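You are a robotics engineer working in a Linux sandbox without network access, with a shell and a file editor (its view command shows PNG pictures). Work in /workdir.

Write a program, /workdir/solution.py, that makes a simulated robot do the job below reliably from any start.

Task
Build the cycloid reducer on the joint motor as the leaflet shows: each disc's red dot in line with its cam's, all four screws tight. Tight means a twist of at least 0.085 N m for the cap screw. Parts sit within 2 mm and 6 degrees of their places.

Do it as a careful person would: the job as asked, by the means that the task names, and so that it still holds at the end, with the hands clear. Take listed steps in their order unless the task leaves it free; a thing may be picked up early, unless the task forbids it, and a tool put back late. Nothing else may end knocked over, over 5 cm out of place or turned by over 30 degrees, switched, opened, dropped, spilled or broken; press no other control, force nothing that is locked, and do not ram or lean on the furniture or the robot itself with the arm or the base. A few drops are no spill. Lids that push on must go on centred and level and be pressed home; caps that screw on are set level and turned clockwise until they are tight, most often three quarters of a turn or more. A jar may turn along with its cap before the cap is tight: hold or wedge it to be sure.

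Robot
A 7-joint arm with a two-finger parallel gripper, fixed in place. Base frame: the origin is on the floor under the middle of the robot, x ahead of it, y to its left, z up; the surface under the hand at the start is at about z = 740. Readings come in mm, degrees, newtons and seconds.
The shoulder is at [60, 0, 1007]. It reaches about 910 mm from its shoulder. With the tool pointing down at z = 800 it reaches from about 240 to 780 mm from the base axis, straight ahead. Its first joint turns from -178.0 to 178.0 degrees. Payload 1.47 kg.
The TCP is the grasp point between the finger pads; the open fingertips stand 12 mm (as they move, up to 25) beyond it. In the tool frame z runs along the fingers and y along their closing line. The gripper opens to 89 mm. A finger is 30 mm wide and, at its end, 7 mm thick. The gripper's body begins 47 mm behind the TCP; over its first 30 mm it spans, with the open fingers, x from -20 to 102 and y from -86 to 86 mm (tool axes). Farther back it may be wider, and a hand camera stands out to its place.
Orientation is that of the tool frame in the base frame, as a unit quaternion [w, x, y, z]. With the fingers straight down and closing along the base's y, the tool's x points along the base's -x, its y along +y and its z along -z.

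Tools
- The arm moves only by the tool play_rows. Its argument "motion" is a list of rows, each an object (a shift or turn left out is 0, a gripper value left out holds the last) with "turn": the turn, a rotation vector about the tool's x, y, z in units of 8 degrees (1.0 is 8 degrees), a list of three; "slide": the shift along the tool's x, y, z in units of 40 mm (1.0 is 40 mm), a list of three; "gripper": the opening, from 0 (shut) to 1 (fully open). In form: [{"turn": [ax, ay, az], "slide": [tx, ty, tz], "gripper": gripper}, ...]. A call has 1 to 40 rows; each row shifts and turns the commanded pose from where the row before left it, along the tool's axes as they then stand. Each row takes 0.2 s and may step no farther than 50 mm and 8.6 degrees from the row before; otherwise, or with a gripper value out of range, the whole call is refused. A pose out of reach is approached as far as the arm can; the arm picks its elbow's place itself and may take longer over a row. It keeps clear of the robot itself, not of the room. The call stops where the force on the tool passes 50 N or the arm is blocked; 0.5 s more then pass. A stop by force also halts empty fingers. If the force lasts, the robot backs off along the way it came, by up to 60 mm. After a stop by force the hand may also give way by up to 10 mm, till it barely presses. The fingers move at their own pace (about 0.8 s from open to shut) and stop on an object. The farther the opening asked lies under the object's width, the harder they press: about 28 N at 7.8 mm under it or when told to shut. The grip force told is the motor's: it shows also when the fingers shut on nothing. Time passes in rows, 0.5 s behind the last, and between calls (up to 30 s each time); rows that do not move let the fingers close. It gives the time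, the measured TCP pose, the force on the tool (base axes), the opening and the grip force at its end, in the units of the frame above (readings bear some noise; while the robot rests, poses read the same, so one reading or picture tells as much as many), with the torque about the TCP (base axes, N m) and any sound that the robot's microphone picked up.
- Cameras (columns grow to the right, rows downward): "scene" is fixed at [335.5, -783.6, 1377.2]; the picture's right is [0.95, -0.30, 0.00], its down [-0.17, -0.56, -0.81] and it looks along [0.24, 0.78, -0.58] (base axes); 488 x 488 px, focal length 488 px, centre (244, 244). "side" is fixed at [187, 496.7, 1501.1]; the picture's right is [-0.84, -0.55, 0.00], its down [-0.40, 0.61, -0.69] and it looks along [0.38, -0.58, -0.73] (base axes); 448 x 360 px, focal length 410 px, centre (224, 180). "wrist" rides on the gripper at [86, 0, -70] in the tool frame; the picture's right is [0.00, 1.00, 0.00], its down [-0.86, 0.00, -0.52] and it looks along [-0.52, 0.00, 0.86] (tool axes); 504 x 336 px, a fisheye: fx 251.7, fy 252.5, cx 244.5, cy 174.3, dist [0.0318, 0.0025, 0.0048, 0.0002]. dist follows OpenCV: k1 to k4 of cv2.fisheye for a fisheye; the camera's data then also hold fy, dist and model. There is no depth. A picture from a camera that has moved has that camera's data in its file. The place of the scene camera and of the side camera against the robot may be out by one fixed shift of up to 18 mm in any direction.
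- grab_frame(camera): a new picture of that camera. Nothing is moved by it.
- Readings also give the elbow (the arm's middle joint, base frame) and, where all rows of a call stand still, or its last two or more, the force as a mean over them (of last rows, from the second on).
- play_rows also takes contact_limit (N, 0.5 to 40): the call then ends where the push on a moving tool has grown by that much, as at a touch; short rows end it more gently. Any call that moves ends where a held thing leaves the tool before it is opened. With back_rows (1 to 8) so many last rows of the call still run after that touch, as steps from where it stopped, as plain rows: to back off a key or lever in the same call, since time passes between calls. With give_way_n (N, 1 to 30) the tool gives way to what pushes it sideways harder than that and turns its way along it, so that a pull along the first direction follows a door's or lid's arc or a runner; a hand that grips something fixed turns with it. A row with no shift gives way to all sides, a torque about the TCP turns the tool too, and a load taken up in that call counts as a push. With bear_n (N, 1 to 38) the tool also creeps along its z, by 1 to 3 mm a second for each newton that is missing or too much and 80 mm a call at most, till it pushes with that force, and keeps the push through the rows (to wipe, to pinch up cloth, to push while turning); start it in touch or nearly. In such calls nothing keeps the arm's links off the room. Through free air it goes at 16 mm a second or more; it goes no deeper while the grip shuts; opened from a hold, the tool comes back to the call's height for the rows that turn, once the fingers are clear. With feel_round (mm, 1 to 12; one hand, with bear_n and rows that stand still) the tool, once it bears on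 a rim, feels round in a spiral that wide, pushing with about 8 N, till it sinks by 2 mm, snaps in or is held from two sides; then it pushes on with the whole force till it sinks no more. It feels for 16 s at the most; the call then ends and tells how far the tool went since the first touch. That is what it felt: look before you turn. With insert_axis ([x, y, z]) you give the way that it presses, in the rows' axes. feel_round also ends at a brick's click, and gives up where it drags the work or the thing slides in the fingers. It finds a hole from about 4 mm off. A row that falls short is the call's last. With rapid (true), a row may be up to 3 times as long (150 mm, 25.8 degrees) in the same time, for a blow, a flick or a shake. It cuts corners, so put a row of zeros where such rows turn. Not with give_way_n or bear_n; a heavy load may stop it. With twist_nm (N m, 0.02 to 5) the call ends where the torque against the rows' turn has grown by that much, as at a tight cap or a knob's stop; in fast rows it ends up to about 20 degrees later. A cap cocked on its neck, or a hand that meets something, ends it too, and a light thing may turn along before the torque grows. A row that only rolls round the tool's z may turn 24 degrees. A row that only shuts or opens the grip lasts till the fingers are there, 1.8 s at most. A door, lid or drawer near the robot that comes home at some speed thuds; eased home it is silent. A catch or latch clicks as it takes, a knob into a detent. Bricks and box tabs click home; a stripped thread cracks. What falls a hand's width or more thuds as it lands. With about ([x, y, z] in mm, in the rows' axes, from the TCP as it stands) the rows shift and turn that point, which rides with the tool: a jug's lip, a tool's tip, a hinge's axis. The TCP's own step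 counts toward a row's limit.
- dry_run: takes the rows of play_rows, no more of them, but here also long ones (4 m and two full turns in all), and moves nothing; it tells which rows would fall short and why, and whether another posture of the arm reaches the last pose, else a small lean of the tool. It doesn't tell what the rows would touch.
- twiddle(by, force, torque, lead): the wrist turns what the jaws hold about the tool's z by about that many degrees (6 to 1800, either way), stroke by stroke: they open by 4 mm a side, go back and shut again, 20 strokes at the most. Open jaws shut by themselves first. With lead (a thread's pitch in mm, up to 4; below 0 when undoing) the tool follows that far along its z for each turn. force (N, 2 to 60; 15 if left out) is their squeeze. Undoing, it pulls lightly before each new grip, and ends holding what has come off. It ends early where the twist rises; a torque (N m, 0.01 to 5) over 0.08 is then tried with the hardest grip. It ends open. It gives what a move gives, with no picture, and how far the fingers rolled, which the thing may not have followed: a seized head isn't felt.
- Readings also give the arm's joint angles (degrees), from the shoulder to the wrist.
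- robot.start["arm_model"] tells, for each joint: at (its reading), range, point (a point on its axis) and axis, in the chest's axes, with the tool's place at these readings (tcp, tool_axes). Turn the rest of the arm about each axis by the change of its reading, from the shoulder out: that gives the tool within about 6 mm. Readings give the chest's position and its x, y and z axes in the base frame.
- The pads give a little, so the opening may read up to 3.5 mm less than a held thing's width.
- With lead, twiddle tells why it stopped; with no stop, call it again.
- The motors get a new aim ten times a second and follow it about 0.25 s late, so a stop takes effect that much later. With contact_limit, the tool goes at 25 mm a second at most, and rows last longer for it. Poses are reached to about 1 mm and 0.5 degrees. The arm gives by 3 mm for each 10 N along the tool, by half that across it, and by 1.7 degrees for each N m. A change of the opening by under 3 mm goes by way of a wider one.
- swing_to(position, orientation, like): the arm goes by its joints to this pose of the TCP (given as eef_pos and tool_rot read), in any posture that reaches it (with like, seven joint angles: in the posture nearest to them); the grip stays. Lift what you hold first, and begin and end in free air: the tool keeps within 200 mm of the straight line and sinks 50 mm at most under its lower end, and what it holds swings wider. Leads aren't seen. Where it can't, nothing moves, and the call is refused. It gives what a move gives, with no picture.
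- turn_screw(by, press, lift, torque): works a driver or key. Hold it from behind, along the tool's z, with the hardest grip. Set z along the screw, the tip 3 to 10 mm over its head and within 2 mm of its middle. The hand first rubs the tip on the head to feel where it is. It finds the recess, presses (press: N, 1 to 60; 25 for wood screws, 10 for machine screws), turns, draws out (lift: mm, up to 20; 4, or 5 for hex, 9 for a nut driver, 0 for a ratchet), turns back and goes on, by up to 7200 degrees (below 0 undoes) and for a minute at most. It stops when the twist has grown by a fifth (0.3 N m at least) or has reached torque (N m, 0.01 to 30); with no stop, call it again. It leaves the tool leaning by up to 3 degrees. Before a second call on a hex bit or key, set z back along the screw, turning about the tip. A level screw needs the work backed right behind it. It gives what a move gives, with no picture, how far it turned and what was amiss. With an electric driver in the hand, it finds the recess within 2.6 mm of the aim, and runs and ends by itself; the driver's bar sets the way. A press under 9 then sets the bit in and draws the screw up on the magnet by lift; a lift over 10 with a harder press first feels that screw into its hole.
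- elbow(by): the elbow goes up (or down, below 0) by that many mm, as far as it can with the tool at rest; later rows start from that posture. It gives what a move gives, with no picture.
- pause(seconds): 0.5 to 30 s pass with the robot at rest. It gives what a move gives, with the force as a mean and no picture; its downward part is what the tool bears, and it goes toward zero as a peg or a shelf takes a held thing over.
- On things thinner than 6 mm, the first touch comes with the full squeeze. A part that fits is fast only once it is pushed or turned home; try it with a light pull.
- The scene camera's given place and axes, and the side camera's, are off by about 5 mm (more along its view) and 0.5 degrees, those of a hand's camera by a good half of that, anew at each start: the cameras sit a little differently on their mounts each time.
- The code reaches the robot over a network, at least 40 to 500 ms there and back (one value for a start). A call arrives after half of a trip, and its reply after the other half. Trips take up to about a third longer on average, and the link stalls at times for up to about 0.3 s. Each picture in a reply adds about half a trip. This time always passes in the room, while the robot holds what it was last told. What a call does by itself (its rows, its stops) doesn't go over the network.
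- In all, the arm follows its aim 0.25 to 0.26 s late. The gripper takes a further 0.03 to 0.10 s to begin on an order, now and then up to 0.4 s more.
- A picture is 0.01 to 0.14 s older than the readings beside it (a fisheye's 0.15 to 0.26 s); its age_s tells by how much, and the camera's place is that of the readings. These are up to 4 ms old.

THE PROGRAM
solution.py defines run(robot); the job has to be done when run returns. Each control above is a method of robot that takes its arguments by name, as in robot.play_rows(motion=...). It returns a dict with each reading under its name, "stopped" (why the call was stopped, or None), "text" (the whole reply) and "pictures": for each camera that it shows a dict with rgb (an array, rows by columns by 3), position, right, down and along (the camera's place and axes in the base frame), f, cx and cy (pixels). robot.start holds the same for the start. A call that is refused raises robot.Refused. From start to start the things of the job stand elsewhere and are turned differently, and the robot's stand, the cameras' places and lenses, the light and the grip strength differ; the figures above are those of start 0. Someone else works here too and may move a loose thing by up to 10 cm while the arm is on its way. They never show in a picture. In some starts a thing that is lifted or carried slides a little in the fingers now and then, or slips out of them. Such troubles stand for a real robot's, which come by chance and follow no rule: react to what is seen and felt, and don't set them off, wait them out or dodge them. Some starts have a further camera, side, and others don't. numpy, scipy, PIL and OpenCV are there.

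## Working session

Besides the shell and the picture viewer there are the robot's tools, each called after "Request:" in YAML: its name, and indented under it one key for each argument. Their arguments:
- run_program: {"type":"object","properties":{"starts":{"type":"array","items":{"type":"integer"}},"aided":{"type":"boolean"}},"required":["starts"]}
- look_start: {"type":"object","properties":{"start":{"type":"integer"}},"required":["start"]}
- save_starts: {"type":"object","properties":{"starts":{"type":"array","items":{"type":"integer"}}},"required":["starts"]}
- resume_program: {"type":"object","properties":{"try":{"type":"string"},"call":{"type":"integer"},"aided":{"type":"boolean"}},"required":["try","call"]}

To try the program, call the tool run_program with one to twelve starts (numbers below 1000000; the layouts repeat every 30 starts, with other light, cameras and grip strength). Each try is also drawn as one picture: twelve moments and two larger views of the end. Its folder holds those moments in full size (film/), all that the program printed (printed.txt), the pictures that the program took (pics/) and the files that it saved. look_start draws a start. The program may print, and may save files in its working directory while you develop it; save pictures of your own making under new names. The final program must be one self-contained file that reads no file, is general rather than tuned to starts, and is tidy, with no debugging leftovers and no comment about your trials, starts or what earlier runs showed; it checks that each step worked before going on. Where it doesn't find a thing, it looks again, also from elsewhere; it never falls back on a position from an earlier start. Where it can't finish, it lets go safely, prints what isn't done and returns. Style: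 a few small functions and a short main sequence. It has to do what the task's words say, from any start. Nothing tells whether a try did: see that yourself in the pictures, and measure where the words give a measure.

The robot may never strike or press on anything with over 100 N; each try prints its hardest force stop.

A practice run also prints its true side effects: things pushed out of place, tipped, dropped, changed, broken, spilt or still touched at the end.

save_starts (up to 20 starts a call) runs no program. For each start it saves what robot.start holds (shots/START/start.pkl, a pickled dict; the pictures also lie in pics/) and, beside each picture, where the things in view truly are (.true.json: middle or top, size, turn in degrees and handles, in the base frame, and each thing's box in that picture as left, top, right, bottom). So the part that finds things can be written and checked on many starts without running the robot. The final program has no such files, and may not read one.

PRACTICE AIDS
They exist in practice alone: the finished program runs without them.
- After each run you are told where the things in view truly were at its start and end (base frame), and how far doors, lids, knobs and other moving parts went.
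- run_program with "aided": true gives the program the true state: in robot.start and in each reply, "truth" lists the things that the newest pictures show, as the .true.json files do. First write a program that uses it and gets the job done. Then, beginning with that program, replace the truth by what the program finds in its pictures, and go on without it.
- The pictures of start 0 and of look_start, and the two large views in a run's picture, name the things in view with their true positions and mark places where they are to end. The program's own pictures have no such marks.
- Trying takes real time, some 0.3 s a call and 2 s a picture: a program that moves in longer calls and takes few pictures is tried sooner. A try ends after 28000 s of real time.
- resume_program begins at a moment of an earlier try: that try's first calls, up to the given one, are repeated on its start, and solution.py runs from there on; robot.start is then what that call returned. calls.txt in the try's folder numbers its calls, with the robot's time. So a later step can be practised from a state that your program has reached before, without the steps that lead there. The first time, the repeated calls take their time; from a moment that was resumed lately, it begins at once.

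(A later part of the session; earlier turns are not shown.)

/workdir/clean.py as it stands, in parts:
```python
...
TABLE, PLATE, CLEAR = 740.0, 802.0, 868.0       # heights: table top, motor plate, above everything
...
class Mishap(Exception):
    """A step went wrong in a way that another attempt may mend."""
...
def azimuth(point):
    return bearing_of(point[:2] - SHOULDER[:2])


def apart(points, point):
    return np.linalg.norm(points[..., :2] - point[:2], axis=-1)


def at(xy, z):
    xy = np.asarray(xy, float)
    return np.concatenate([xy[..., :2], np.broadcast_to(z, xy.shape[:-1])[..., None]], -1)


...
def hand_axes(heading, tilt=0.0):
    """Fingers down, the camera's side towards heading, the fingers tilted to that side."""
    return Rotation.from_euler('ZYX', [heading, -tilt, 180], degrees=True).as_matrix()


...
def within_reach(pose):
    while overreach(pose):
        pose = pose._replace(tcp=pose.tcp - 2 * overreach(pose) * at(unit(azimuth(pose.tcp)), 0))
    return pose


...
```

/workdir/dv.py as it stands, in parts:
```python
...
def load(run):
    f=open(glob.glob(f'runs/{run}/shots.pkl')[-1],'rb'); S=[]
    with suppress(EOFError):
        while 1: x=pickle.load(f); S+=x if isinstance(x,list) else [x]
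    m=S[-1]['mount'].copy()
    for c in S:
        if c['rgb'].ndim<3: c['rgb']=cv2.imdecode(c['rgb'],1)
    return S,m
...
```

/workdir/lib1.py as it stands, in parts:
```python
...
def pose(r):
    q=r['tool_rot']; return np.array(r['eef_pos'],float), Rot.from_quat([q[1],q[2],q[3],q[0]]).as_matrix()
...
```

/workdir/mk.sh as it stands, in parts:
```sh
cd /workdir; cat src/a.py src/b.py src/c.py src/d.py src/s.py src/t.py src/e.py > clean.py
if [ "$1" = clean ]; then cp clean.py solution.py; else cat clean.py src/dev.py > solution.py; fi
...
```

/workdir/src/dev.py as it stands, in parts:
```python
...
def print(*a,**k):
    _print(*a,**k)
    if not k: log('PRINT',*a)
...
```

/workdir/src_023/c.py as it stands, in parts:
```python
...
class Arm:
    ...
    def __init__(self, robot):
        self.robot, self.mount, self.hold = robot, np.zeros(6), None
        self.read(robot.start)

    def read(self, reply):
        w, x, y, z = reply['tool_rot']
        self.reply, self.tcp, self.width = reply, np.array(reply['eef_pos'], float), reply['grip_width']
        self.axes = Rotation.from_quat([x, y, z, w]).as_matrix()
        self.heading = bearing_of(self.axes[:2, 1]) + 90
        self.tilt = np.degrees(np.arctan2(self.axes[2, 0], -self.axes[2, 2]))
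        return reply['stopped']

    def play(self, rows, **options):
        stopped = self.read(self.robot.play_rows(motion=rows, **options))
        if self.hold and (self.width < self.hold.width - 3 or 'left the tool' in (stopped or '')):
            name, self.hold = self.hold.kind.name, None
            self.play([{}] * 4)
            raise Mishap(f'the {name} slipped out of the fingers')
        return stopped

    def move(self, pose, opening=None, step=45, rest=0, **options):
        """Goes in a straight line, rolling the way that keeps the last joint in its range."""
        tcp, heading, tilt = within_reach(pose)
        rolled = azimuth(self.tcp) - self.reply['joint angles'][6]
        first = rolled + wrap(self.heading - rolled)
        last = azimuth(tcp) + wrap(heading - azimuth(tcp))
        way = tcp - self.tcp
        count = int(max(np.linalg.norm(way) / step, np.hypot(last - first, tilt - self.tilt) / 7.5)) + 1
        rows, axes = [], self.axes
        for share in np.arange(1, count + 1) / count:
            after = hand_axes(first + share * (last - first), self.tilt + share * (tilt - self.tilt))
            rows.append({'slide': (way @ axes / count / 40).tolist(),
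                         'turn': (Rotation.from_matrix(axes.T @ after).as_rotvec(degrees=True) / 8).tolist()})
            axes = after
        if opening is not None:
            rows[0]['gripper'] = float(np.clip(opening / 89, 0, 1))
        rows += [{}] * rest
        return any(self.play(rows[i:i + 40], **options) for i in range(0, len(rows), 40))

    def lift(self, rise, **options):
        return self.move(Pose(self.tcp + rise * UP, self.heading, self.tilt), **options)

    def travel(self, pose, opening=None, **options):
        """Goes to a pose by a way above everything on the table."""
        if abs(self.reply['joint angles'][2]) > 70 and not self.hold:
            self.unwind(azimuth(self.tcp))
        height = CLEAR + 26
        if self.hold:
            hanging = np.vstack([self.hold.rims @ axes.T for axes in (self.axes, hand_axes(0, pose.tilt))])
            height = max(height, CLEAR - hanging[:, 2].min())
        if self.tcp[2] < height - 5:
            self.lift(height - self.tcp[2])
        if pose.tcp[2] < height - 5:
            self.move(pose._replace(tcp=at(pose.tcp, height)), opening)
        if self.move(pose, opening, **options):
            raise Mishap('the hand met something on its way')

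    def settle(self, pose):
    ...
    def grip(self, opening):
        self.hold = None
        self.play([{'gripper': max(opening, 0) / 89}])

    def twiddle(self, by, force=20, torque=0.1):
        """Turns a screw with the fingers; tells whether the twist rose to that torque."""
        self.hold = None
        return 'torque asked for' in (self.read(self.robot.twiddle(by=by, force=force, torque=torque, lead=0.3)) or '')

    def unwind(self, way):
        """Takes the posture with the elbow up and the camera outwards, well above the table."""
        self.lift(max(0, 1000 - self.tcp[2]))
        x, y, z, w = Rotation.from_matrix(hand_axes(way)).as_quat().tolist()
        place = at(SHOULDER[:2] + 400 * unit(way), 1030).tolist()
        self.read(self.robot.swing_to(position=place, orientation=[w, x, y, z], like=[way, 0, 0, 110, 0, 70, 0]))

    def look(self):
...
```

```bash
cd /workdir && cat src/e.py
```

```text
# ---------------------------------------------------------------- handling

@contextmanager
def retrying():
    try:
        yield
    except Mishap as mishap:
        print(f'Trying again: {mishap}.')


def grasp_pose(contact, width, heading, tilt, shift):
    """The pose that has the pads' ends, that far off their middle, at a point of a part."""
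    pad = contact + 3 * np.sin(np.radians(tilt)) * UP
    return Pose(pad - hand_axes(heading, tilt) @ [shift, 0, finger_reach(width)], heading, tilt)


def upright_grasps(part, seat):
    """The ways to grip a part that stands; only a plain one from above, on a measured part, serves to fit it."""
    kind = part.kind
    headings = part.turn + np.linspace(0, 360, 14 if kind is DISC else 36, False)
    for (tilt, shift), (i, heading) in product(SLANTS[:-1], enumerate(headings)):
        contact, plain = part.xy, not (shift or part.lean)
        if kind is DISC and shift:
            contact = part.xy + (-1) ** i * 6.8 * unit(heading)
        elif kind is DISC:
            heading += 90
        if not plain or abs(wrap(seat.turn + heading - part.turn - azimuth(seat.xy), kind.period)) < 135:
            pose = grasp_pose(at(contact, part.z - kind.height / 2 + kind.tips), kind.width, heading, tilt, shift)
            yield Grasp(0.3 * (shift != 0) + tilt / 400, pose, kind.width + 9,
                        part._replace(lean=0), 'fit' if plain else 'stand', tilt)


def tipped_grasps(part):
    """The ways to grip a part that has tipped over: best so that a swing of the hand stands it up."""
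    kind, rod = part.kind, part.kind in (ROLLER, SCREW)
    middle = at(part.xy, part.z - min(kind.radius * 2 / 3, kind.height * 0.4, 8) - 1.5)
    reverse = part._replace(turn=part.turn + 180, lean=180 - part.lean)
    for part, (tilt, shift) in product([part, reverse] if len(kind.body) == 1 else [part], SLANTS):
        for (height, width), side in product(kind.waists, (1, -1)):
            upright = tilt - side * part.lean
            left = abs(upright - np.clip(upright, *TILTS))
            stands = left < 3 and height == kind.waists[0][0] if rod else left < 20
            contact = middle + (kind.height / 2 - height) * hand_axes(part.turn, part.lean)[:, 2]
            yield Grasp(0.3 * (not stands) + 0.2 * (width < 8) + tilt / 400 + stands * left / 100,
                        grasp_pose(contact, width, part.turn + 90 - 90 * side, tilt, shift), width + 9, part,
                        'stand' if stands else 'lay', np.clip(upright if stands else upright + 90 * side, *TILTS))
        if rod and abs(part.lean - 90) < 15:
            yield Grasp(0.45 + tilt / 400, grasp_pose(middle, kind.height, part.turn + 90, tilt, shift),
                        kind.height + 9, part, 'lay', tilt)


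def pick(arm, bench, part, seat):
    """Grips a part where it is."""
    bench.forget(part)
    if part.kind is SCREW and not part.lean and part.z < PLATE:
        bench.socket = part.xy
    _, pose, opening, part, use, rest = bench.safest(tipped_grasps(part) if part.lean > 20 else upright_grasps(part, seat))
    kind, margin = part.kind, rims(part)[:, 2].max() + 5 - pose.tcp[2] + finger_reach(opening)
    arm.travel(raised(pose, margin + 35), opening)
    if arm.lower(pose, margin):
        if arm.tcp[2] > pose.tcp[2] + 6:
            raise Mishap(f'the fingers did not get down beside the {kind.name}')
        arm.lift(1.5)
    arm.grip(opening - 19)
    if abs(arm.width + 9 - opening) > (2.5 if use == 'fit' else 3.5):
        arm.grip(opening)
        raise Mishap(f'the grip missed the {kind.name}')
    if kind is DISC and use == 'fit':
        xy, turn = measure(arm.look(), kind, part.xy, part.z - kind.height / 2)
        part = part._replace(xy=xy, turn=turn)
    held = (rims(part) - arm.tcp) @ arm.axes
    held[:, 1] -= held[:2, 1].mean() * (kind is not DISC)
    arm.hold = Hold(kind, arm.width, held, part.turn - arm.heading, use, rest)
    if part.z < PLATE - 15 and apart(part.xy, bench.motor) < 70:
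        outwards = at(25 * unit(bearing_of(part.xy - bench.motor)), 4)
        arm.move(Pose(arm.tcp + outwards, arm.heading, arm.tilt), step=4, contact_limit=8)


def set_down(arm, bench):
    """Stands or lays what the hand holds on a free place; a screw that can stand goes into the rack."""
    kind, width, held, _, use, rest = arm.hold
    racked = kind is SCREW and use != 'lay' and bench.socket is not None
    spot, choices = bench.socket if racked else bench.free_spot(arm.tcp), []
    for heading in range(0, 360, 20):
        points = held @ hand_axes(heading, rest).T
        askew = abs(wrap(bearing_of(points[0] - points[1]) - azimuth(spot))) * (use == 'lay')
        tcp = at(spot - (points[:2].mean(0) if use == 'lay' else points[0])[:2], TABLE - points[:, 2].min())
        choices.append((askew / 1000, Pose(tcp + 16 * racked * UP, heading, rest), width + 12))
    pose = bench.safest(choices)[1]
    arm.travel(raised(pose, 70))
    if racked:
        for offset in np.vstack([(0, 0), 1.8 * around(6), 3.5 * around(12)]):
            arm.lower(pose._replace(tcp=pose.tcp + at(offset, -5)), 26, step=2, limit=2.5)
            if arm.tcp[2] < pose.tcp[2] + 8:
                break
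            arm.lift(5, step=5)
    elif not arm.move(raised(pose, 12), step=5, contact_limit=4):
        arm.move(raised(pose, -10), step=2, contact_limit=3)
    arm.grip(width + 12)
    arm.lift(kind.height, step=10)
    bench.parts.append(standing(kind, spot, TABLE + 4 * racked))


def gather(arm, bench, seat):
    """Stands up on a free place a part of this kind that has fallen, if there is one."""
    for _ in range(7):
        with retrying():
            if arm.hold:
                set_down(arm, bench)
            stray = bench.search(seat.kind)
            if not stray:
                return
            pick(arm, bench, stray, seat)
            if arm.hold.use != 'lay':
                return set_down(arm, bench)


def fetch(arm, bench, seat):
    """Gets the part for a seat into a plain grip from above, by way of a free place if need be."""
    for _ in range(4):
        pick(arm, bench, bench.find(seat.kind), seat)
        if arm.hold.use == 'fit':
            break
        set_down(arm, bench)
    else:
        raise Mishap(f'the {seat.kind.name} could not be gripped from above')
    if seat.kind is FLANGE:
        spot, foot = bench.free_spot(arm.tcp), arm.hold.rims[0]
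        arm.travel(Pose(at(spot + 45 * unit(azimuth(spot)), CLEAR + foot[2]), azimuth(spot), 0), rest=2)
        turn = pin_turn(arm.look(), arm.tcp + arm.axes @ foot, arm.heading)
        arm.hold = arm.hold._replace(turn=turn - arm.heading)
    elif seat.kind is ROLLER:
        arm.hold = arm.hold._replace(turn=90)


def sink(arm, home, entry):
    """Lowers the held part into a seat that begins that far above home, easing it in; gives the gap left."""
    def gap():
        return arm.tcp[2] - home.tcp[2]

    start, down = np.inf, (-UP @ hand_axes(home.heading, home.tilt)).tolist()
    arm.lower(raised(home, -5), entry + 8, step=2)
    for _ in range(5):
        caught = gap()
        if 1.2 < caught < entry - 1.5:
            arm.play([{}] * 6, bear_n=9, give_way_n=1.5, insert_axis=down)
        if gap() > max(3, caught - 1):
            arm.play([{}] * 3, bear_n=10, feel_round=3, insert_axis=down)
        if gap() < 1.2 or gap() > start - 1 or apart(arm.tcp, home.tcp) > 4:
            break
        start = gap()
        arm.lift(-5 - start, step=2, contact_limit=5)
    return gap()


def insert(arm, seat):
    """Puts the held part on its seat, allowing for a slide in the fingers; gives the hand's pose there."""
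    kind, foot, turn = arm.hold.kind, arm.hold.rims[0], arm.hold.turn
    way = azimuth(seat.xy)
    heading = way + wrap(seat.turn - turn - way, kind.period)
    for twist in (0, 3, -3, 6, -6) if kind in (FLANGE, BRASS, BLACK) else (0, 0):
        home = Pose(at(seat.xy, seat.foot) - hand_axes(heading + twist) @ foot, heading + twist, 0)
        arm.travel(raised(home, CLEAR - seat.foot))
        if sink(arm, home, seat.entry - seat.foot) < 7.5:
            if apart(arm.tcp, home.tcp) < 2.5:
                return home
            break
        arm.lift(home.tcp[2] + seat.entry + 3 - seat.foot - arm.tcp[2], step=5)
    raise Mishap(f'the {kind.name} did not go in')


def square_cam(arm, grip, flat):
    """Leans the held disc, and so its cam, on the shaft's flat and slides it up and down: the cam turns true."""
    strokes = [{'slide': [0, 0, step / 40]} for step in (-2, -2, 2, 2) * 2]
    arm.play([{}] * 5 + strokes, bear_n=7, give_way_n=1, insert_axis=(at(-unit(flat), 0) @ arm.axes).tolist())
    arm.settle(grip)


def regrip(arm, kind, grip):
    """Takes hold of a part on its seat; tells whether it is there."""
    margin = kind.height - kind.tips + 6
    arm.travel(raised(grip, margin + 10), kind.width + 9)
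    arm.lower(grip, margin)
    arm.grip(kind.width - 10)
    return abs(arm.width - kind.width) < 2.5 and arm.tcp[2] < grip.tcp[2] + 3


def align(arm, bench, seat, home):
    """Lets go of a seated cam, disc or cover, looks, and grips it again till it is turned right.

    Tells whether it is, and its turn.
    """
    kind, grip = seat.kind, home._replace(tcp=at(home.tcp, min(arm.tcp[2], home.tcp[2] + 1) + 0.5))
    for attempt in range(5):
        if kind is DISC:
            square_cam(arm, grip._replace(tcp=at(grip.tcp, arm.tcp[2])), bench.turn)
        arm.grip(kind.width + 9)
        view = bench.look_down(seat.xy, seat.foot + kind.height)
        xy, turn = measure(view, kind, seat.xy, seat.foot, fit_circle)
        error = wrap(turn - seat.turn, kind.period)
        cam_error = kind is DISC and wrap(dot_bearing(view, (xy + seat.xy) / 2, seat.foot + 10, 6.4) - seat.turn)
        if apart(xy, seat.xy) > 2:
            break
        if abs(error) < {DISC: 2, COVER: 0.8}.get(kind, 2.5) * (1 + attempt / 5) and abs(cam_error) < 3 + attempt / 2:
            return True, turn
        if not regrip(arm, kind, grip):
            break
        grip = grip._replace(heading=grip.heading - error)
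        arm.move(grip)
    arm.grip(kind.width + 9)
    return False, turn


def top_error(arm, seat):
    """Feels with the fingertips how much too high a part's top stands; -10 if nothing is there."""
    kind, way = seat.kind, azimuth(seat.xy)
    opening = 0.73 * kind.width * (kind.width > 12)
    top = Pose(at(seat.xy, seat.foot + kind.height + finger_reach(opening)), way + wrap(seat.turn - way, 180), 0)
    arm.travel(raised(top, CLEAR + 3 - seat.foot - kind.height), opening, rest=2)
    arm.lower(raised(top, -10), max(15, seat.entry + 13 - seat.foot - kind.height), step=2, limit=3)
    return arm.tcp[2] - top.tcp[2]


def install(arm, bench, seat):
    """Builds the held part in and feels that it is down; takes it out again if it doesn't sit right."""
    kind, home, true, turn = seat.kind, insert(arm, seat), True, seat.turn
    if kind is SCREW:
        arm.twiddle(720)
    elif kind in (BRASS, BLACK, DISC, COVER):
        true, turn = align(arm, bench, seat, home)
    else:
        arm.grip(kind.width + 6)
    error = top_error(arm, seat)
    if error < -8:
        raise Mishap(f'the {kind.name} is not on its seat')
    if error > 2 or not true:
        pick(arm, bench, standing(kind, seat.xy, seat.foot + error, turn), seat)
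        raise Mishap(f'the {kind.name} did not sit right')
    bench.built.append(standing(kind, seat.xy, seat.foot))


def fit(arm, bench, seat):
    """Fetches a part and builds it in, starting over after a mishap."""
    bench.note_motor()
    for attempt in range(6):
        with retrying():
            if attempt:
                gather(arm, bench, seat)
            if arm.hold:
                set_down(arm, bench)
            fetch(arm, bench, seat)
            return install(arm, bench, seat)
    raise Stuck(f'the {seat.kind.name} could not be fitted')


def tighten(arm, seat):
    """Turns a started screw with the fingers; tells whether it got tight with its head down."""
    grip = grasp_pose(at(seat.xy, seat.foot + SCREW.tips - 3), SCREW.width, azimuth(seat.xy), 0, 0)
    for _ in range(10):
        if not regrip(arm, SCREW, grip):
            arm.grip(SCREW.width + 9)
        elif arm.twiddle(1800):
            arm.twiddle(180, force=60, torque=0.14)
            if arm.twiddle(90, force=60) and top_error(arm, seat) < -6.3:
                return True
    return False


def seats(motor, turn):
    """The leaflet's steps in their order; turn is the way to the red dot on the motor's plate."""
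    holes, offset = plate_holes(motor, turn), 2 * unit(turn)
    return [Seat(BRASS, motor + offset, turn, 832, PLATE),
            Seat(DISC, motor + offset, turn, 812.4, PLATE),
            Seat(BLACK, motor - offset, turn + 180, 832, 812.4),
            Seat(DISC, motor - offset, turn + 180, 822.8, 812.4),
            *(Seat(ROLLER, hole, bearing_of(hole - motor), 822.4, 792) for hole in holes[[0, 4, 2, 6, 1, 5, 3, 7]]),
            Seat(FLANGE, motor, turn, 822.4, 803.5),
            Seat(BEARING, motor, turn, 858.5, 834.5),
            Seat(COVER, motor, turn, 838, PLATE),
            *(Seat(SCREW, hole, turn, 846, PLATE) for hole in holes[[8, 10, 9, 11]])]


def run(robot):
    arm, bench, steps = Arm(robot), None, seats(np.zeros(2), 0)
    try:
        bench = Bench(arm)
        steps = seats(bench.motor, bench.turn)
        for seat in steps:
            fit(arm, bench, seat)
        loose = sum(not tighten(arm, seat) for seat in steps if seat.kind is SCREW)
        print(f'Not done: {loose} of the screws did not feel tight.' if loose else 'The reducer is built.')
    except (Stuck, Mishap, robot.Refused) as trouble:
        left = [seat.kind.name for seat in steps[len(bench.built) if bench else 0:]]
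        print(f'Stopped: {trouble}. Not done:', ', '.join([*left, 'tightening the screws']))
        with suppress(Mishap, robot.Refused):
            if arm.hold:
                set_down(arm, bench)
    arm.grip(min(89, arm.width + 5))
    arm.lift(max(0, 1000 - arm.tcp[2]))
```

```bash
cd /workdir && ls runs | tail -14 && grep -n "SLIP" runs/025_start216/log.txt | head; awk '/SLIP/{f=1} f' runs/025_start216/log.txt | cut -c1-230 | tail -50
```

```text
024_start220
024_start222
025_start210
025_start211
025_start212
025_start213
025_start214
025_start215
025_start216
025_start217
025_start218
025_start219
025_start224
025_start225
217:1133.0 #724 SLIP bearing [411.0 297.9 896.6] fit
218:1133.0 #725 SLIP truth ()
231:1265.9 #798 SLIP bearing [398.7 285.0 895.7] fit
232:1265.9 #799 SLIP truth ()
272:1540.1 #964 SLIP screw [386.6 381.3 941.7] fit
273:1540.1 #965 SLIP truth ()
1540.1 #965 SLIP truth ()
1540.1 #965 PRINT Trying again: the screw slipped out of the fingers.
1543.3 #967   unwind [50.0 -15.0 1.0 122.0 0.0 73.0 -0.0]
1590.7 #1006     sound heard: thud
1603.5 #1015 chart scr[472 156]1.6 scr[472 95]1.5 scr[502 126]1.5
1640.3 #1026   stray (screw [151.6 479.4] 759.4 -63.0 89) 0.22
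1640.3 #1026   search screw True shot 251
1640.3 #1026   pose [142.2 497.7 784.0] rel 36 t 35 19 lay 34
1659.8 #1030     free [142.9 498.5 793.9] F [0.0 0.7 0.2]
1663.2 #1032     free [141.9 498.0 785.2] F [0.0 -0.9 1.3]
1665.8 #1033   held (screw 9.8 [-54.6 0.0 -6.6] -180.0 lay 34) w 9.8 [175.0 -66.0 -110.0 132.0 -91.0 25.0 10.0]
1665.8 #1033   pose [224.7 550.5 770.4] rel -133 t 34 21.8
1671.6 #1037     free [169.7 514.2 898.1] F [-0.7 -1.2 -0.7]
1672.6 #1038     free [191.6 508.8 906.6] F [0.1 0.0 0.3]
1681.4 #1039     free [211.1 512.3 932.0] F [0.3 -0.6 0.1]
1689.6 #1040     sound heard: thud
1690.8 #1040 ! set_down Refused('row 1 steps farther than a row can; nothing moved')
1690.8 #1040 ! fit Refused('row 1 steps farther than a row can; nothing moved')
1690.8 #1040 PRINT Stopped: row 1 steps farther than a row can; nothing moved. Not done: screw, screw, screw, screw, tightening the screws
1692.2 #1041 Traceback (most recent call last):
  File "solution.py", line 1182, in run
    try: _run(Counted(robot))
         ~~~~^^^^^^^^^^^^^^^^
  File "solution.py", line 1094, in run
    arm.lift(max(0, 1000 - arm.tcp[2]))
    ~~~~~~~~^^^^^^^^^^^^^^^^^^^^^^^^^^^
  File "solution.py", line 385, in lift
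    return self.move(Pose(self.tcp + rise * UP, self.heading, self.tilt), **options)
           ~~~~~~~~~^^^^^^^^^^^^^^^^^^^^^^^^^^^^^^^^^^^^^^^^^^^^^^^^^^^^^^^^^^^^^^^^
  File "solution.py", line 382, in move
    return any(self.play(rows[i:i + 40], **options) for i in range(0, len(rows), 40))
  File "solution.py", line 382, in <genexpr>
    return any(self.play(rows[i:i + 40], **options) for i in range(0, len(rows), 40))
               ~~~~~~~~~^^^^^^^^^^^^^^^^^^^^^^^^^^^
  File "solution.py", line 1175, in play
    try: return _play(self,rows,**k)
                ~~~~~^^^^^^^^^^^^^^^
  File "solution.py", line 358, in play
    stopped = self.read(self.robot.play_rows(motion=rows, **options))
                        ~~~~~~~~~~~~~~~~~~~~^^^^^^^^^^^^^^^^^^^^^^^^
  File "solution.py", line 1112, in f
    r=getattr(s.r,n)(**k); CALLS[0]+=1
           ~~~~~~~~~~~~^^
Refused: row 1 steps farther than a row can; nothing moved

1692.2 #1041 END 459 MB
```

```bash
cd /workdir && awk '/SLIP/{f=1} f' runs/025_start219/log.txt | cut -c1-260 | head -60
```

```text
 676.4 #428 SLIP roller [207.7 367.9 925.0] fit
 676.4 #429 SLIP truth ()
 676.4 #429 PRINT Trying again: the roller slipped out of the fingers.
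 680.0 #431   unwind [49.0 -15.0 1.0 122.0 0.0 73.0 -0.0]
 739.8 #479 chart cov[495 255]2.1 fla[398 182]1.8 bea[312 593]3.0 rol_[231 387]1.6 rol[303 276]4.2 rol[120 749]3.9 rol[257 207]1.6 scr[471 158]1.5 scr[441 125]1.5 scr[471 95]1.4 scr[503 126]1.4
 782.8 #490   stray (roller [231.4 388.4] 747.8 114.3 89) 0.51
 782.8 #490   search roller True shot 125
 782.8 #490   pose [229.8 392.1 767.0] rel 48 t 0 21 lay 1
 804.3 #494     touch [229.2 393.8 809.1] F [0.1 -0.6 0.2]
 805.9 #494 ! pick Mishap('the fingers did not get down beside the roller')
 805.9 #494 PRINT Trying again: the fingers did not get down beside the roller.
 810.4 #496   unwind [49.0 -15.0 1.0 122.0 0.0 73.0 -1.0]
 869.0 #544 chart cov[495 255]2.2 fla[398 180]1.8 bea[312 593]3.0 rol_[231 387]1.6 rol[303 276]4.2 rol[120 749]3.9 rol[257 207]1.6 scr[441 125]1.6 scr[471 156]1.5 scr[473 95]1.4 scr[503 126]1.4 scr[-58 482]1.4 scr[-67 491]1.2 scr[-75 498]1.1
 922.8 #563   REJECT screw [-67.2 490.7] shot 153
 927.3 #567   REJECT screw [-74.7 498.2] shot 154
 927.3 #567   stray (roller [231.4 388.1] 747.9 114.7 89) 0.51
 927.3 #567   search roller True shot 155
 927.3 #567   pose [229.7 391.7 767.1] rel 48 t 0 21 lay 1
 945.5 #571     touch [228.3 391.7 809.2] F [-0.1 -0.7 1.3]
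 947.2 #571 ! pick Mishap('the fingers did not get down beside the roller')
 947.2 #571 PRINT Trying again: the fingers did not get down beside the roller.
 951.4 #573   unwind [49.0 -15.0 1.0 122.0 0.0 73.0 -0.0]
1010.5 #621 chart cov[495 255]2.2 fla[398 182]1.8 bea[312 593]3.0 rol_[231 387]1.6 rol[303 276]4.2 rol[120 749]3.9 rol[257 207]1.7 scr[471 158]1.5 scr[440 126]1.5 scr[471 95]1.4 scr[503 126]1.4
1058.2 #632   stray (roller [231.5 388.2] 747.9 114.6 89) 0.51
1058.2 #632   search roller True shot 182
1058.2 #632   pose [229.8 391.9 767.1] rel 48 t 0 21 lay 1
1083.6 #636     touch [229.3 392.0 809.0] F [0.9 0.0 0.3]
1085.3 #636 ! pick Mishap('the fingers did not get down beside the roller')
1085.3 #636 PRINT Trying again: the fingers did not get down beside the roller.
1089.6 #638   unwind [49.0 -15.0 2.0 122.0 0.0 73.0 0.0]
1148.2 #686 chart cov[495 255]2.2 fla[398 180]1.8 bea[312 593]3.0 rol_[231 387]1.6 rol[303 276]4.2 rol[120 749]3.9 rol[257 207]1.6 scr[441 125]1.6 scr[471 156]1.5 scr[471 95]1.5 scr[503 126]1.4
1189.9 #697   stray (roller [231.6 388.0] 747.9 114.9 89) 0.51
1189.9 #697   search roller True shot 209
1189.9 #697   pose [229.9 391.6 767.1] rel 48 t 0 21 lay 1
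1210.6 #701     touch [230.0 391.2 808.8] F [0.0 -0.2 -0.8]
1212.2 #701 ! pick Mishap('the fingers did not get down beside the roller')
1212.2 #701 PRINT Trying again: the fingers did not get down beside the roller.
1216.4 #703   unwind [49.0 -15.0 1.0 122.0 0.0 73.0 0.0]
1274.7 #751 chart cov[495 255]2.2 fla[398 182]1.8 bea[312 593]3.0 rol_[233 386]1.6 rol[303 276]4.2 rol[120 749]3.9 rol[255 206]1.7 scr[471 156]1.5 scr[440 126]1.5 scr[471 95]1.5 scr[503 126]1.4
1318.2 #762   stray (roller [231.6 388.0] 747.9 114.9 89) 0.51
1318.2 #762   search roller True shot 236
1318.2 #762   pose [229.9 391.6 767.1] rel 48 t 0 21 lay 1
1339.3 #766     touch [231.2 392.8 809.1] F [-0.3 -0.5 1.7]
1340.9 #766 ! pick Mishap('the fingers did not get down beside the roller')
1340.9 #766 PRINT Trying again: the fingers did not get down beside the roller.
1345.2 #768   unwind [49.0 -15.0 1.0 122.0 0.0 73.0 0.0]
1403.8 #816 chart cov[495 255]2.2 fla[398 180]1.8 bea[312 593]3.1 rol_[231 387]1.6 rol[303 276]4.2 rol[120 749]3.9 rol[255 206]1.6 scr[471 156]1.5 scr[441 125]1.5 scr[471 95]1.5 scr[503 126]1.4
1445.2 #827   stray (roller [231.5 388.3] 747.6 -64.8 89) 0.51
1445.2 #827   search roller True shot 263
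1445.2 #827   pose [229.8 391.9 767.3] rel 49 t 0 21 lay -1
1466.7 #831     touch [229.5 393.9 809.2] F [-0.6 -0.3 0.8]
1468.3 #831 ! pick Mishap('the fingers did not get down beside the roller')
1468.3 #831 PRINT Trying again: the fingers did not get down beside the roller.
1472.7 #833   unwind [50.0 -15.0 1.0 122.0 0.0 73.0 -0.0]
1530.9 #881 chart cov[495 255]2.2 fla[398 182]1.8 bea[312 593]3.0 rol_[231 387]1.6 rol[303 276]4.2 rol[120 749]4.0 rol[257 207]1.7 scr[471 156]1.6 scr[470 96]1.5 scr[441 126]1.5 scr[503 126]1.4
1574.0 #892   stray (roller [231.4 388.2] 747.8 115.4 89) 0.51
1574.0 #892   search roller True shot 290
1574.0 #892   pose [229.7 391.8 767.0] rel 49 t 0 21 lay 1
1596.1 #896     touch [229.7 392.6 809.2] F [0.2 0.4 0.7]
1597.8 #896 ! pick Mishap('the fingers did not get down beside the roller')
```

```bash
cd /workdir && ls; ls shots | head -40 | tr '\n' ' '; python3 - <<'P'
import pickle
s=pickle.load(open('shots/0/start.pkl','rb')) if __import__('os').path.exists('shots/0/start.pkl') else None
import json
print(json.dumps(s['arm_model'],indent=0,default=str).replace('\n',' '))
P
grep -h "held" runs/02[3-5]_start*/log.txt | awk -F'w ' '{print $NF}' | awk '{gsub(/[\[\]]/,""); j3=$4; if (j3>45||j3<-45) print}' | head -30; grep -h "held" runs/02[3-5]_start*/log.txt | wc -l
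```

```text
__pycache__
cams.py
clean.py
det.py
dv.py
exp.py
lib0.py
lib1.py
lib2.py
mk.sh
mont.py
o1.txt
o2.txt
pics
rect.py
runs
sh.py
shots
solution.py
src
src_020
src_023
start0
t.py
t10.py
t11.py
t12.py
t13.py
t14.py
t15.py
t16.py
t17.py
t18.py
t19.py
t2.py
t20.py
t21.py
t22.py
t23.py
t24.py
t25.py
t26.py
t27.py
t28.py
t29.py
t3.py
t30.py
t31.py
t32.py
t4.py
t5.py
t6.py
t7.py
t8.py
t9.py
up.py
v
vis0.py
0 1 10 11 12 13 14 15 16 17 18 19 2 20 21 22 23 24 25 26 27 28 29 3 4 5 6 7 8 9 { "at": [ -38.95, -12.72, 1.2, 116.33, 0.27, 76.4, 142.17 ], "range": [ [ -175.0, 175.0 ], [ -116.0, 118.0 ], [ -175.0, 175.0 ], [ -3.0, 181.0 ], [ -175.0, 175.0 ], [ -95.0, 178.0 ], [ -175.0, 175.0 ] ], "point": [ [ 60.0, 0.0, 0.0 ], [ 60.0, 0.0, 0.0 ], [ 9.8, 40.6, 285.8 ], [ 50.3, 9.2, 297.4 ], [ 327.8, -205.9, 292.1 ], [ 327.8, -205.9, 292.1 ], [ 387.8, -252.5, 195.1 ] ], "axis": [ [ 0.0, 0.0, 1.0 ], [ 0.6286, 0.7777, 0.0 ], [ -0.1713, 0.1384, 0.9755 ], [ 0.6127, 0.7903, -0.0046 ], [ 0.7675, -0.5963, -0.2353 ], [ 0.6135, 0.7897, 0.0 ], [ -0.0001, 0.0001, -1.0 ] ], "slides": [ false, false, false, false, false, false, false ], "tcp": [ 387.8, -252.5, 45.3 ], "tool_axes": [ [ -1.0, 0.0002, 0.0001 ], [ 0.0002, 1.0, 0.0001 ], [ -0.0001, 0.0001, -1.0 ] ] }
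12.0 25.0 9.0 57.0 143.0 -14.0 33.0 14.0
3: it sank and bears again, or is held from two sides; the commanded pose i
3: it sank and bears again, or is held from two sides; the commanded pose i
11.9 -4.0 14.0 58.0 139.0 -21.0 35.0 11.0
12.0 -8.0 35.0 47.0 111.0 -34.0 48.0 27.0
the measured one
11.9 110.0 -57.0 -122.0 132.0 -4.0 -6.0 -71.0
3: it sank and bears again, or is held from two sides; the commanded pose i
11.9 -21.0 32.0 52.0 119.0 -35.0 46.0 23.0
11.7 52.0 49.0 46.0 90.0 -40.0 58.0 20.0
12.0 -13.0 24.0 51.0 128.0 -29.0 41.0 18.0
11.9 -6.0 20.0 58.0 134.0 -29.0 38.0 23.0
the measured one
the measured one
12.0 -63.0 -66.0 125.0 87.0 7.0 65.0 110.0
the measured one
11.8 -5.0 12.0 46.0 154.0 -69.0 61.0 161.0
11.8 -89.0 -60.0 120.0 120.0 4.0 20.0 88.0
11.6 128.0 -64.0 -119.0 118.0 -13.0 19.0 -79.0
the measured one
12.0 130.0 -68.0 -117.0 106.0 -14.0 39.0 -89.0
12.1 -90.0 -60.0 120.0 121.0 2.0 17.0 87.0
12.0 127.0 -65.0 -118.0 117.0 -14.0 23.0 -80.0
12.1 -122.0 -69.0 123.0 84.0 11.0 73.0 113.0
the measured one
11.8 -34.0 15.0 57.0 139.0 -22.0 35.0 21.0
the measured one
the measured one
9.8 -26.0 12.0 47.0 134.0 -15.0 38.0 11.0
20.2 59.0 52.0 46.0 90.0 -43.0 57.0 29.0
727
```

```bash
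cd /workdir && sed -n '1030,1045p' runs/025_start216/calls.txt | cut -c1-400; cat dv.py | head -80
```

```text
1030 1662.2 s play_rows
1031 1663.2 s play_rows
1032 1664.6 s play_rows
1033 1665.8 s play_rows
1034 1668.0 s play_rows
1035 1670.6 s play_rows
1036 1671.6 s play_rows
1037 1672.6 s play_rows
1038 1681.4 s play_rows
1039 1689.6 s play_rows
1040 1690.8 s play_rows
1041 1692.2 s play_rows
import pickle,time,glob,sys,json
exec(''.join(open(f'/workdir/src/{n}.py').read() for n in 'abcdste'))
np.set_printoptions(precision=2,suppress=True,linewidth=170)
def load(run):
    f=open(glob.glob(f'runs/{run}/shots.pkl')[-1],'rb'); S=[]
    with suppress(EOFError):
        while 1: x=pickle.load(f); S+=x if isinstance(x,list) else [x]
    m=S[-1]['mount'].copy()
    for c in S:
        if c['rgb'].ndim<3: c['rgb']=cv2.imdecode(c['rgb'],1)
    return S,m
def views(S,m,tag): return [View(c,m,c['width']) for c in S if c['tag']==tag]
def out(rows,name='a'):
    w=max(sum(i.shape[1] for i in r) for r in rows)
    R=[]
    for r in rows:
        h=max(i.shape[0] for i in r); im=np.hstack([np.pad(i if i.ndim==3 else np.dstack([i]*3),((0,h-i.shape[0]),(0,0),(0,0))) for i in r]); R.append(np.pad(im,((0,0),(0,w-im.shape[1]),(0,0))))
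    cv2.imwrite(f'v/{name}.png',np.vstack(R)[:,:,::-1].clip(0,255).astype(np.uint8))
def plan(v,c,z,half,res): return np.ascontiguousarray(v.sample(at(grid(c,half,res),z))[0])
def motor(run):
    l=[x for x in open(glob.glob(f'runs/{run}/log.txt')[-1]) if x.startswith('calib')][0].replace('[',' ').replace(']',' ').split()
    return np.array(l[1:3],float),float(l[3])
NAMES={'brass cam':BRASS,'black cam':BLACK,'cycloid disc':DISC,'reducer cover':COVER,'ball bearing':BEARING,'output flange':FLANGE,'cap screw':SCREW,'steel roller':ROLLER}
def things(s): return json.load(open(f'shots/{s%30}/pics/000_scene.true.json'))['things']
def offline(V,M,way,turn=0):
    b=Bench.__new__(Bench); b.turn=turn; b.built=[]; b.motor=M; b.way=way; b.cells=grid(SHOULDER[:2]+520*unit(way),560)
    b.table=np.median(blend(V,grid(M,150,5),TABLE).reshape(3,-1),1); b.map_table(V); return b
def chartpic(b,T=()):
    im=cv2.applyColorMap(np.uint8(((b.heights-740)*1.8).clip(0,255)),cv2.COLORMAP_TURBO)[:,:,::-1].copy(); im[~b.top&(b.heights==740)]=100
    px=lambda p:tuple(np.int32((np.array(p[:2])-b.cells[0,0])/CELL))
    for t in T: cv2.circle(im,px(t['centre']),2,(255,0,0),-1)
    for p in b.parts: cv2.circle(im,px(p.xy),int(p.kind.radius/CELL),(255,255,255),1); cv2.putText(im,f'{p.kind.name[:3]}{p.score:.1f}',px(p.xy+8),0,.35,(255,255,0),1)
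    return im
def mosaic(V,cells,z):
    tot=0;w=1e-6
    for v in V:
        eye=v.place()[0]; c,seen=v.sample(at(cells,z)); sh=seen*np.exp(-12*((cells-eye[:2])**2).sum(2)/(eye[2]-z)**2); tot=tot+c*sh[...,None]; w=w+sh
    return (tot/w[...,None])[::-1]
def calib(run):
    L=open(glob.glob(f'runs/{run}/log.txt')[0]).read().split('\n'); c=[l for l in L if ' calib ' in l][-1].split()
    return np.array(c[3:5],float),float(c[5]),float([l for l in L if ' sweep ' in l][0].split()[3])
```

```bash
cd /workdir && cp -r src src_025 && python3 - <<'P'
def sub(f,a,b):
    s=open(f).read(); assert s.count(a)==1,(f,a,s.count(a)); open(f,'w').write(s.replace(a,b))
c='src/c.py'
sub(c,"""        self.robot, self.mount, self.hold = robot, np.zeros(6), None
""","""        self.robot, self.mount, self.hold, self.squeeze = robot, np.zeros(6), None, 0
""")
sub(c,"""        return reply['stopped']

    def play(self, rows, **options):
        stopped = self.read(self.robot.play_rows(motion=rows, **options))
        if self.hold and (self.width < self.hold.width - 3 or 'left the tool' in (stopped or '')):
            name, self.hold = self.hold.kind.name, None
            self.play([{}] * 4)
            raise Mishap(f'the {name} slipped out of the fingers')
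        return stopped
""","""
    def call(self, control, **arguments):
        \"\"\"Runs a control that moves the arm; tells why it was stopped, if it was.\"\"\"
        try:
            self.read(control(**arguments))
        except self.robot.Refused as refusal:
            raise Mishap(f'a move was refused ({refusal})') from None
        return self.reply['stopped'] or ''

    def play(self, rows, **options):
        stopped, hold = self.call(self.robot.play_rows, motion=rows, **options), self.hold
        if hold and (self.width < hold.width - 3 or 'left the tool' in stopped):
            self.call(self.robot.play_rows, motion=[{}] * 4)
            pinched = self.width > self.squeeze + 2
            self.hold = hold._replace(width=self.width, use='lay', rest=0) if pinched else None
            raise Mishap(f'the {hold.kind.name} slipped {"in" if pinched else "out of"} the fingers')
        return stopped
""")
sub(c,"""        way = tcp - self.tcp
        count = int(max(np.linalg.norm(way) / step, np.hypot(last - first, tilt - self.tilt) / 7.5)) + 1
        rows, axes = [], self.axes
        for share in np.arange(1, count + 1) / count:
            after = hand_axes(first + share * (last - first), self.tilt + share * (tilt - self.tilt))
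""","""        way, askew = tcp - self.tcp, Rotation.from_matrix(hand_axes(first, self.tilt).T @ self.axes).as_rotvec()
        swing = np.hypot(last - first, tilt - self.tilt) + np.degrees(np.linalg.norm(askew))
        count = int(max(np.linalg.norm(way) / step, swing / 8)) + 1
        rows, axes = [], self.axes
        for share in np.arange(1, count + 1) / count:
            after = hand_axes(first + share * (last - first), self.tilt + share * (tilt - self.tilt))
            after = after @ Rotation.from_rotvec((1 - share) * askew).as_matrix()
""")
sub(c,"""        \"\"\"Goes to a pose by a way above everything on the table.\"\"\"
        if abs(self.reply['joint angles'][2]) > 70 and not self.hold:
            self.unwind(azimuth(self.tcp))
        height = CLEAR + 26
""","""        \"\"\"Goes to a pose by a way above everything on the table, from another posture if it falls short.\"\"\"
        height = CLEAR + 26
""")
sub(c,"""        if self.tcp[2] < height - 5:
            self.lift(height - self.tcp[2])
        if pose.tcp[2] < height - 5:
            self.move(pose._replace(tcp=at(pose.tcp, height)), opening)
        if self.move(pose, opening, **options):
            raise Mishap('the hand met something on its way')
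""","""        for twisted in (abs(self.reply['joint angles'][2]) > 70 and not self.hold, True):
            if twisted:
                self.unwind(azimuth(pose.tcp))
            if self.tcp[2] < height - 5:
                self.lift(height - self.tcp[2])
            if pose.tcp[2] < height - 5:
                self.move(pose._replace(tcp=at(pose.tcp, height)), opening)
                if apart(self.tcp, within_reach(pose).tcp) > 30:
                    continue
            if self.move(pose, opening, **options):
                raise Mishap('the hand met something on its way')
            if apart(self.tcp, within_reach(pose).tcp) < 15:
                break
""")
sub(c,"""        self.hold = None
        self.play([{'gripper': max(opening, 0) / 89}])
""","""        self.hold, self.squeeze = None, float(np.clip(opening, 0, 89))
        self.play([{'gripper': self.squeeze / 89}])
""")
sub(c,"""        return 'torque asked for' in (self.read(self.robot.twiddle(by=by, force=force, torque=torque, lead=0.3)) or '')
""","""        return 'torque asked for' in self.call(self.robot.twiddle, by=by, force=force, torque=torque, lead=0.3)
""")
sub(c,"""        self.read(self.robot.swing_to(position=place, orientation=[w, x, y, z], like=[way, 0, 0, 110, 0, 70, 0]))
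""","""        with suppress(Mishap):
            self.call(self.robot.swing_to, position=place, orientation=[w, x, y, z], like=[way, 0, 0, 110, 0, 70, 0])
""")
P
sed -n 1,200p src/c.py | awk 'length>120{print FILENAME": "length": "$0}'; grep -h "REJECT" runs/02[45]_start*/log.txt | cut -c1-100 | head -50
```

```text
2521.9 #1477   REJECT screw [511.0 71.3] shot 379
2530.4 #1485   REJECT screw [521.5 51.8] shot 382
1265.6 #762   REJECT flange [597.2 -206.1] shot 174
1402.1 #852   REJECT roller [688.3 -416.2] shot 216
1300.2 #813   REJECT disc [307.6 468.3] shot 183
1305.2 #817   REJECT screw [276.1 442.8] shot 184
 513.0 #308   REJECT screw [546.4 -531.0] shot 105
 922.8 #563   REJECT screw [-67.2 490.7] shot 153
 927.3 #567   REJECT screw [-74.7 498.2] shot 154
2508.9 #1416   REJECT roller [-65.7 499.7] shot 485
2513.7 #1420   REJECT screw [-61.2 484.7] shot 486
2631.4 #1481   REJECT screw [-56.7 480.2] shot 512
3470.3 #1924   REJECT roller [-62.7 496.7] shot 706
3595.6 #1985   REJECT roller [-71.7 504.2] shot 732
3988.4 #2195   REJECT roller [-71.7 504.2] shot 827
4416.4 #2415   REJECT roller [-68.7 501.2] shot 925
4613.6 #2523   REJECT screw [-56.7 480.2] shot 972
4933.2 #2690   REJECT screw [-59.7 483.2] shot 1046
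4938.6 #2694   REJECT screw [-79.2 502.7] shot 1047
4943.2 #2698   REJECT screw [-67.2 490.7] shot 1048
5147.0 #2808   REJECT roller [-67.2 501.2] shot 1097
 419.6 #228   REJECT disc [748.1 135.7] shot 72
1553.0 #912   REJECT roller [567.6 34.2] shot 219
```

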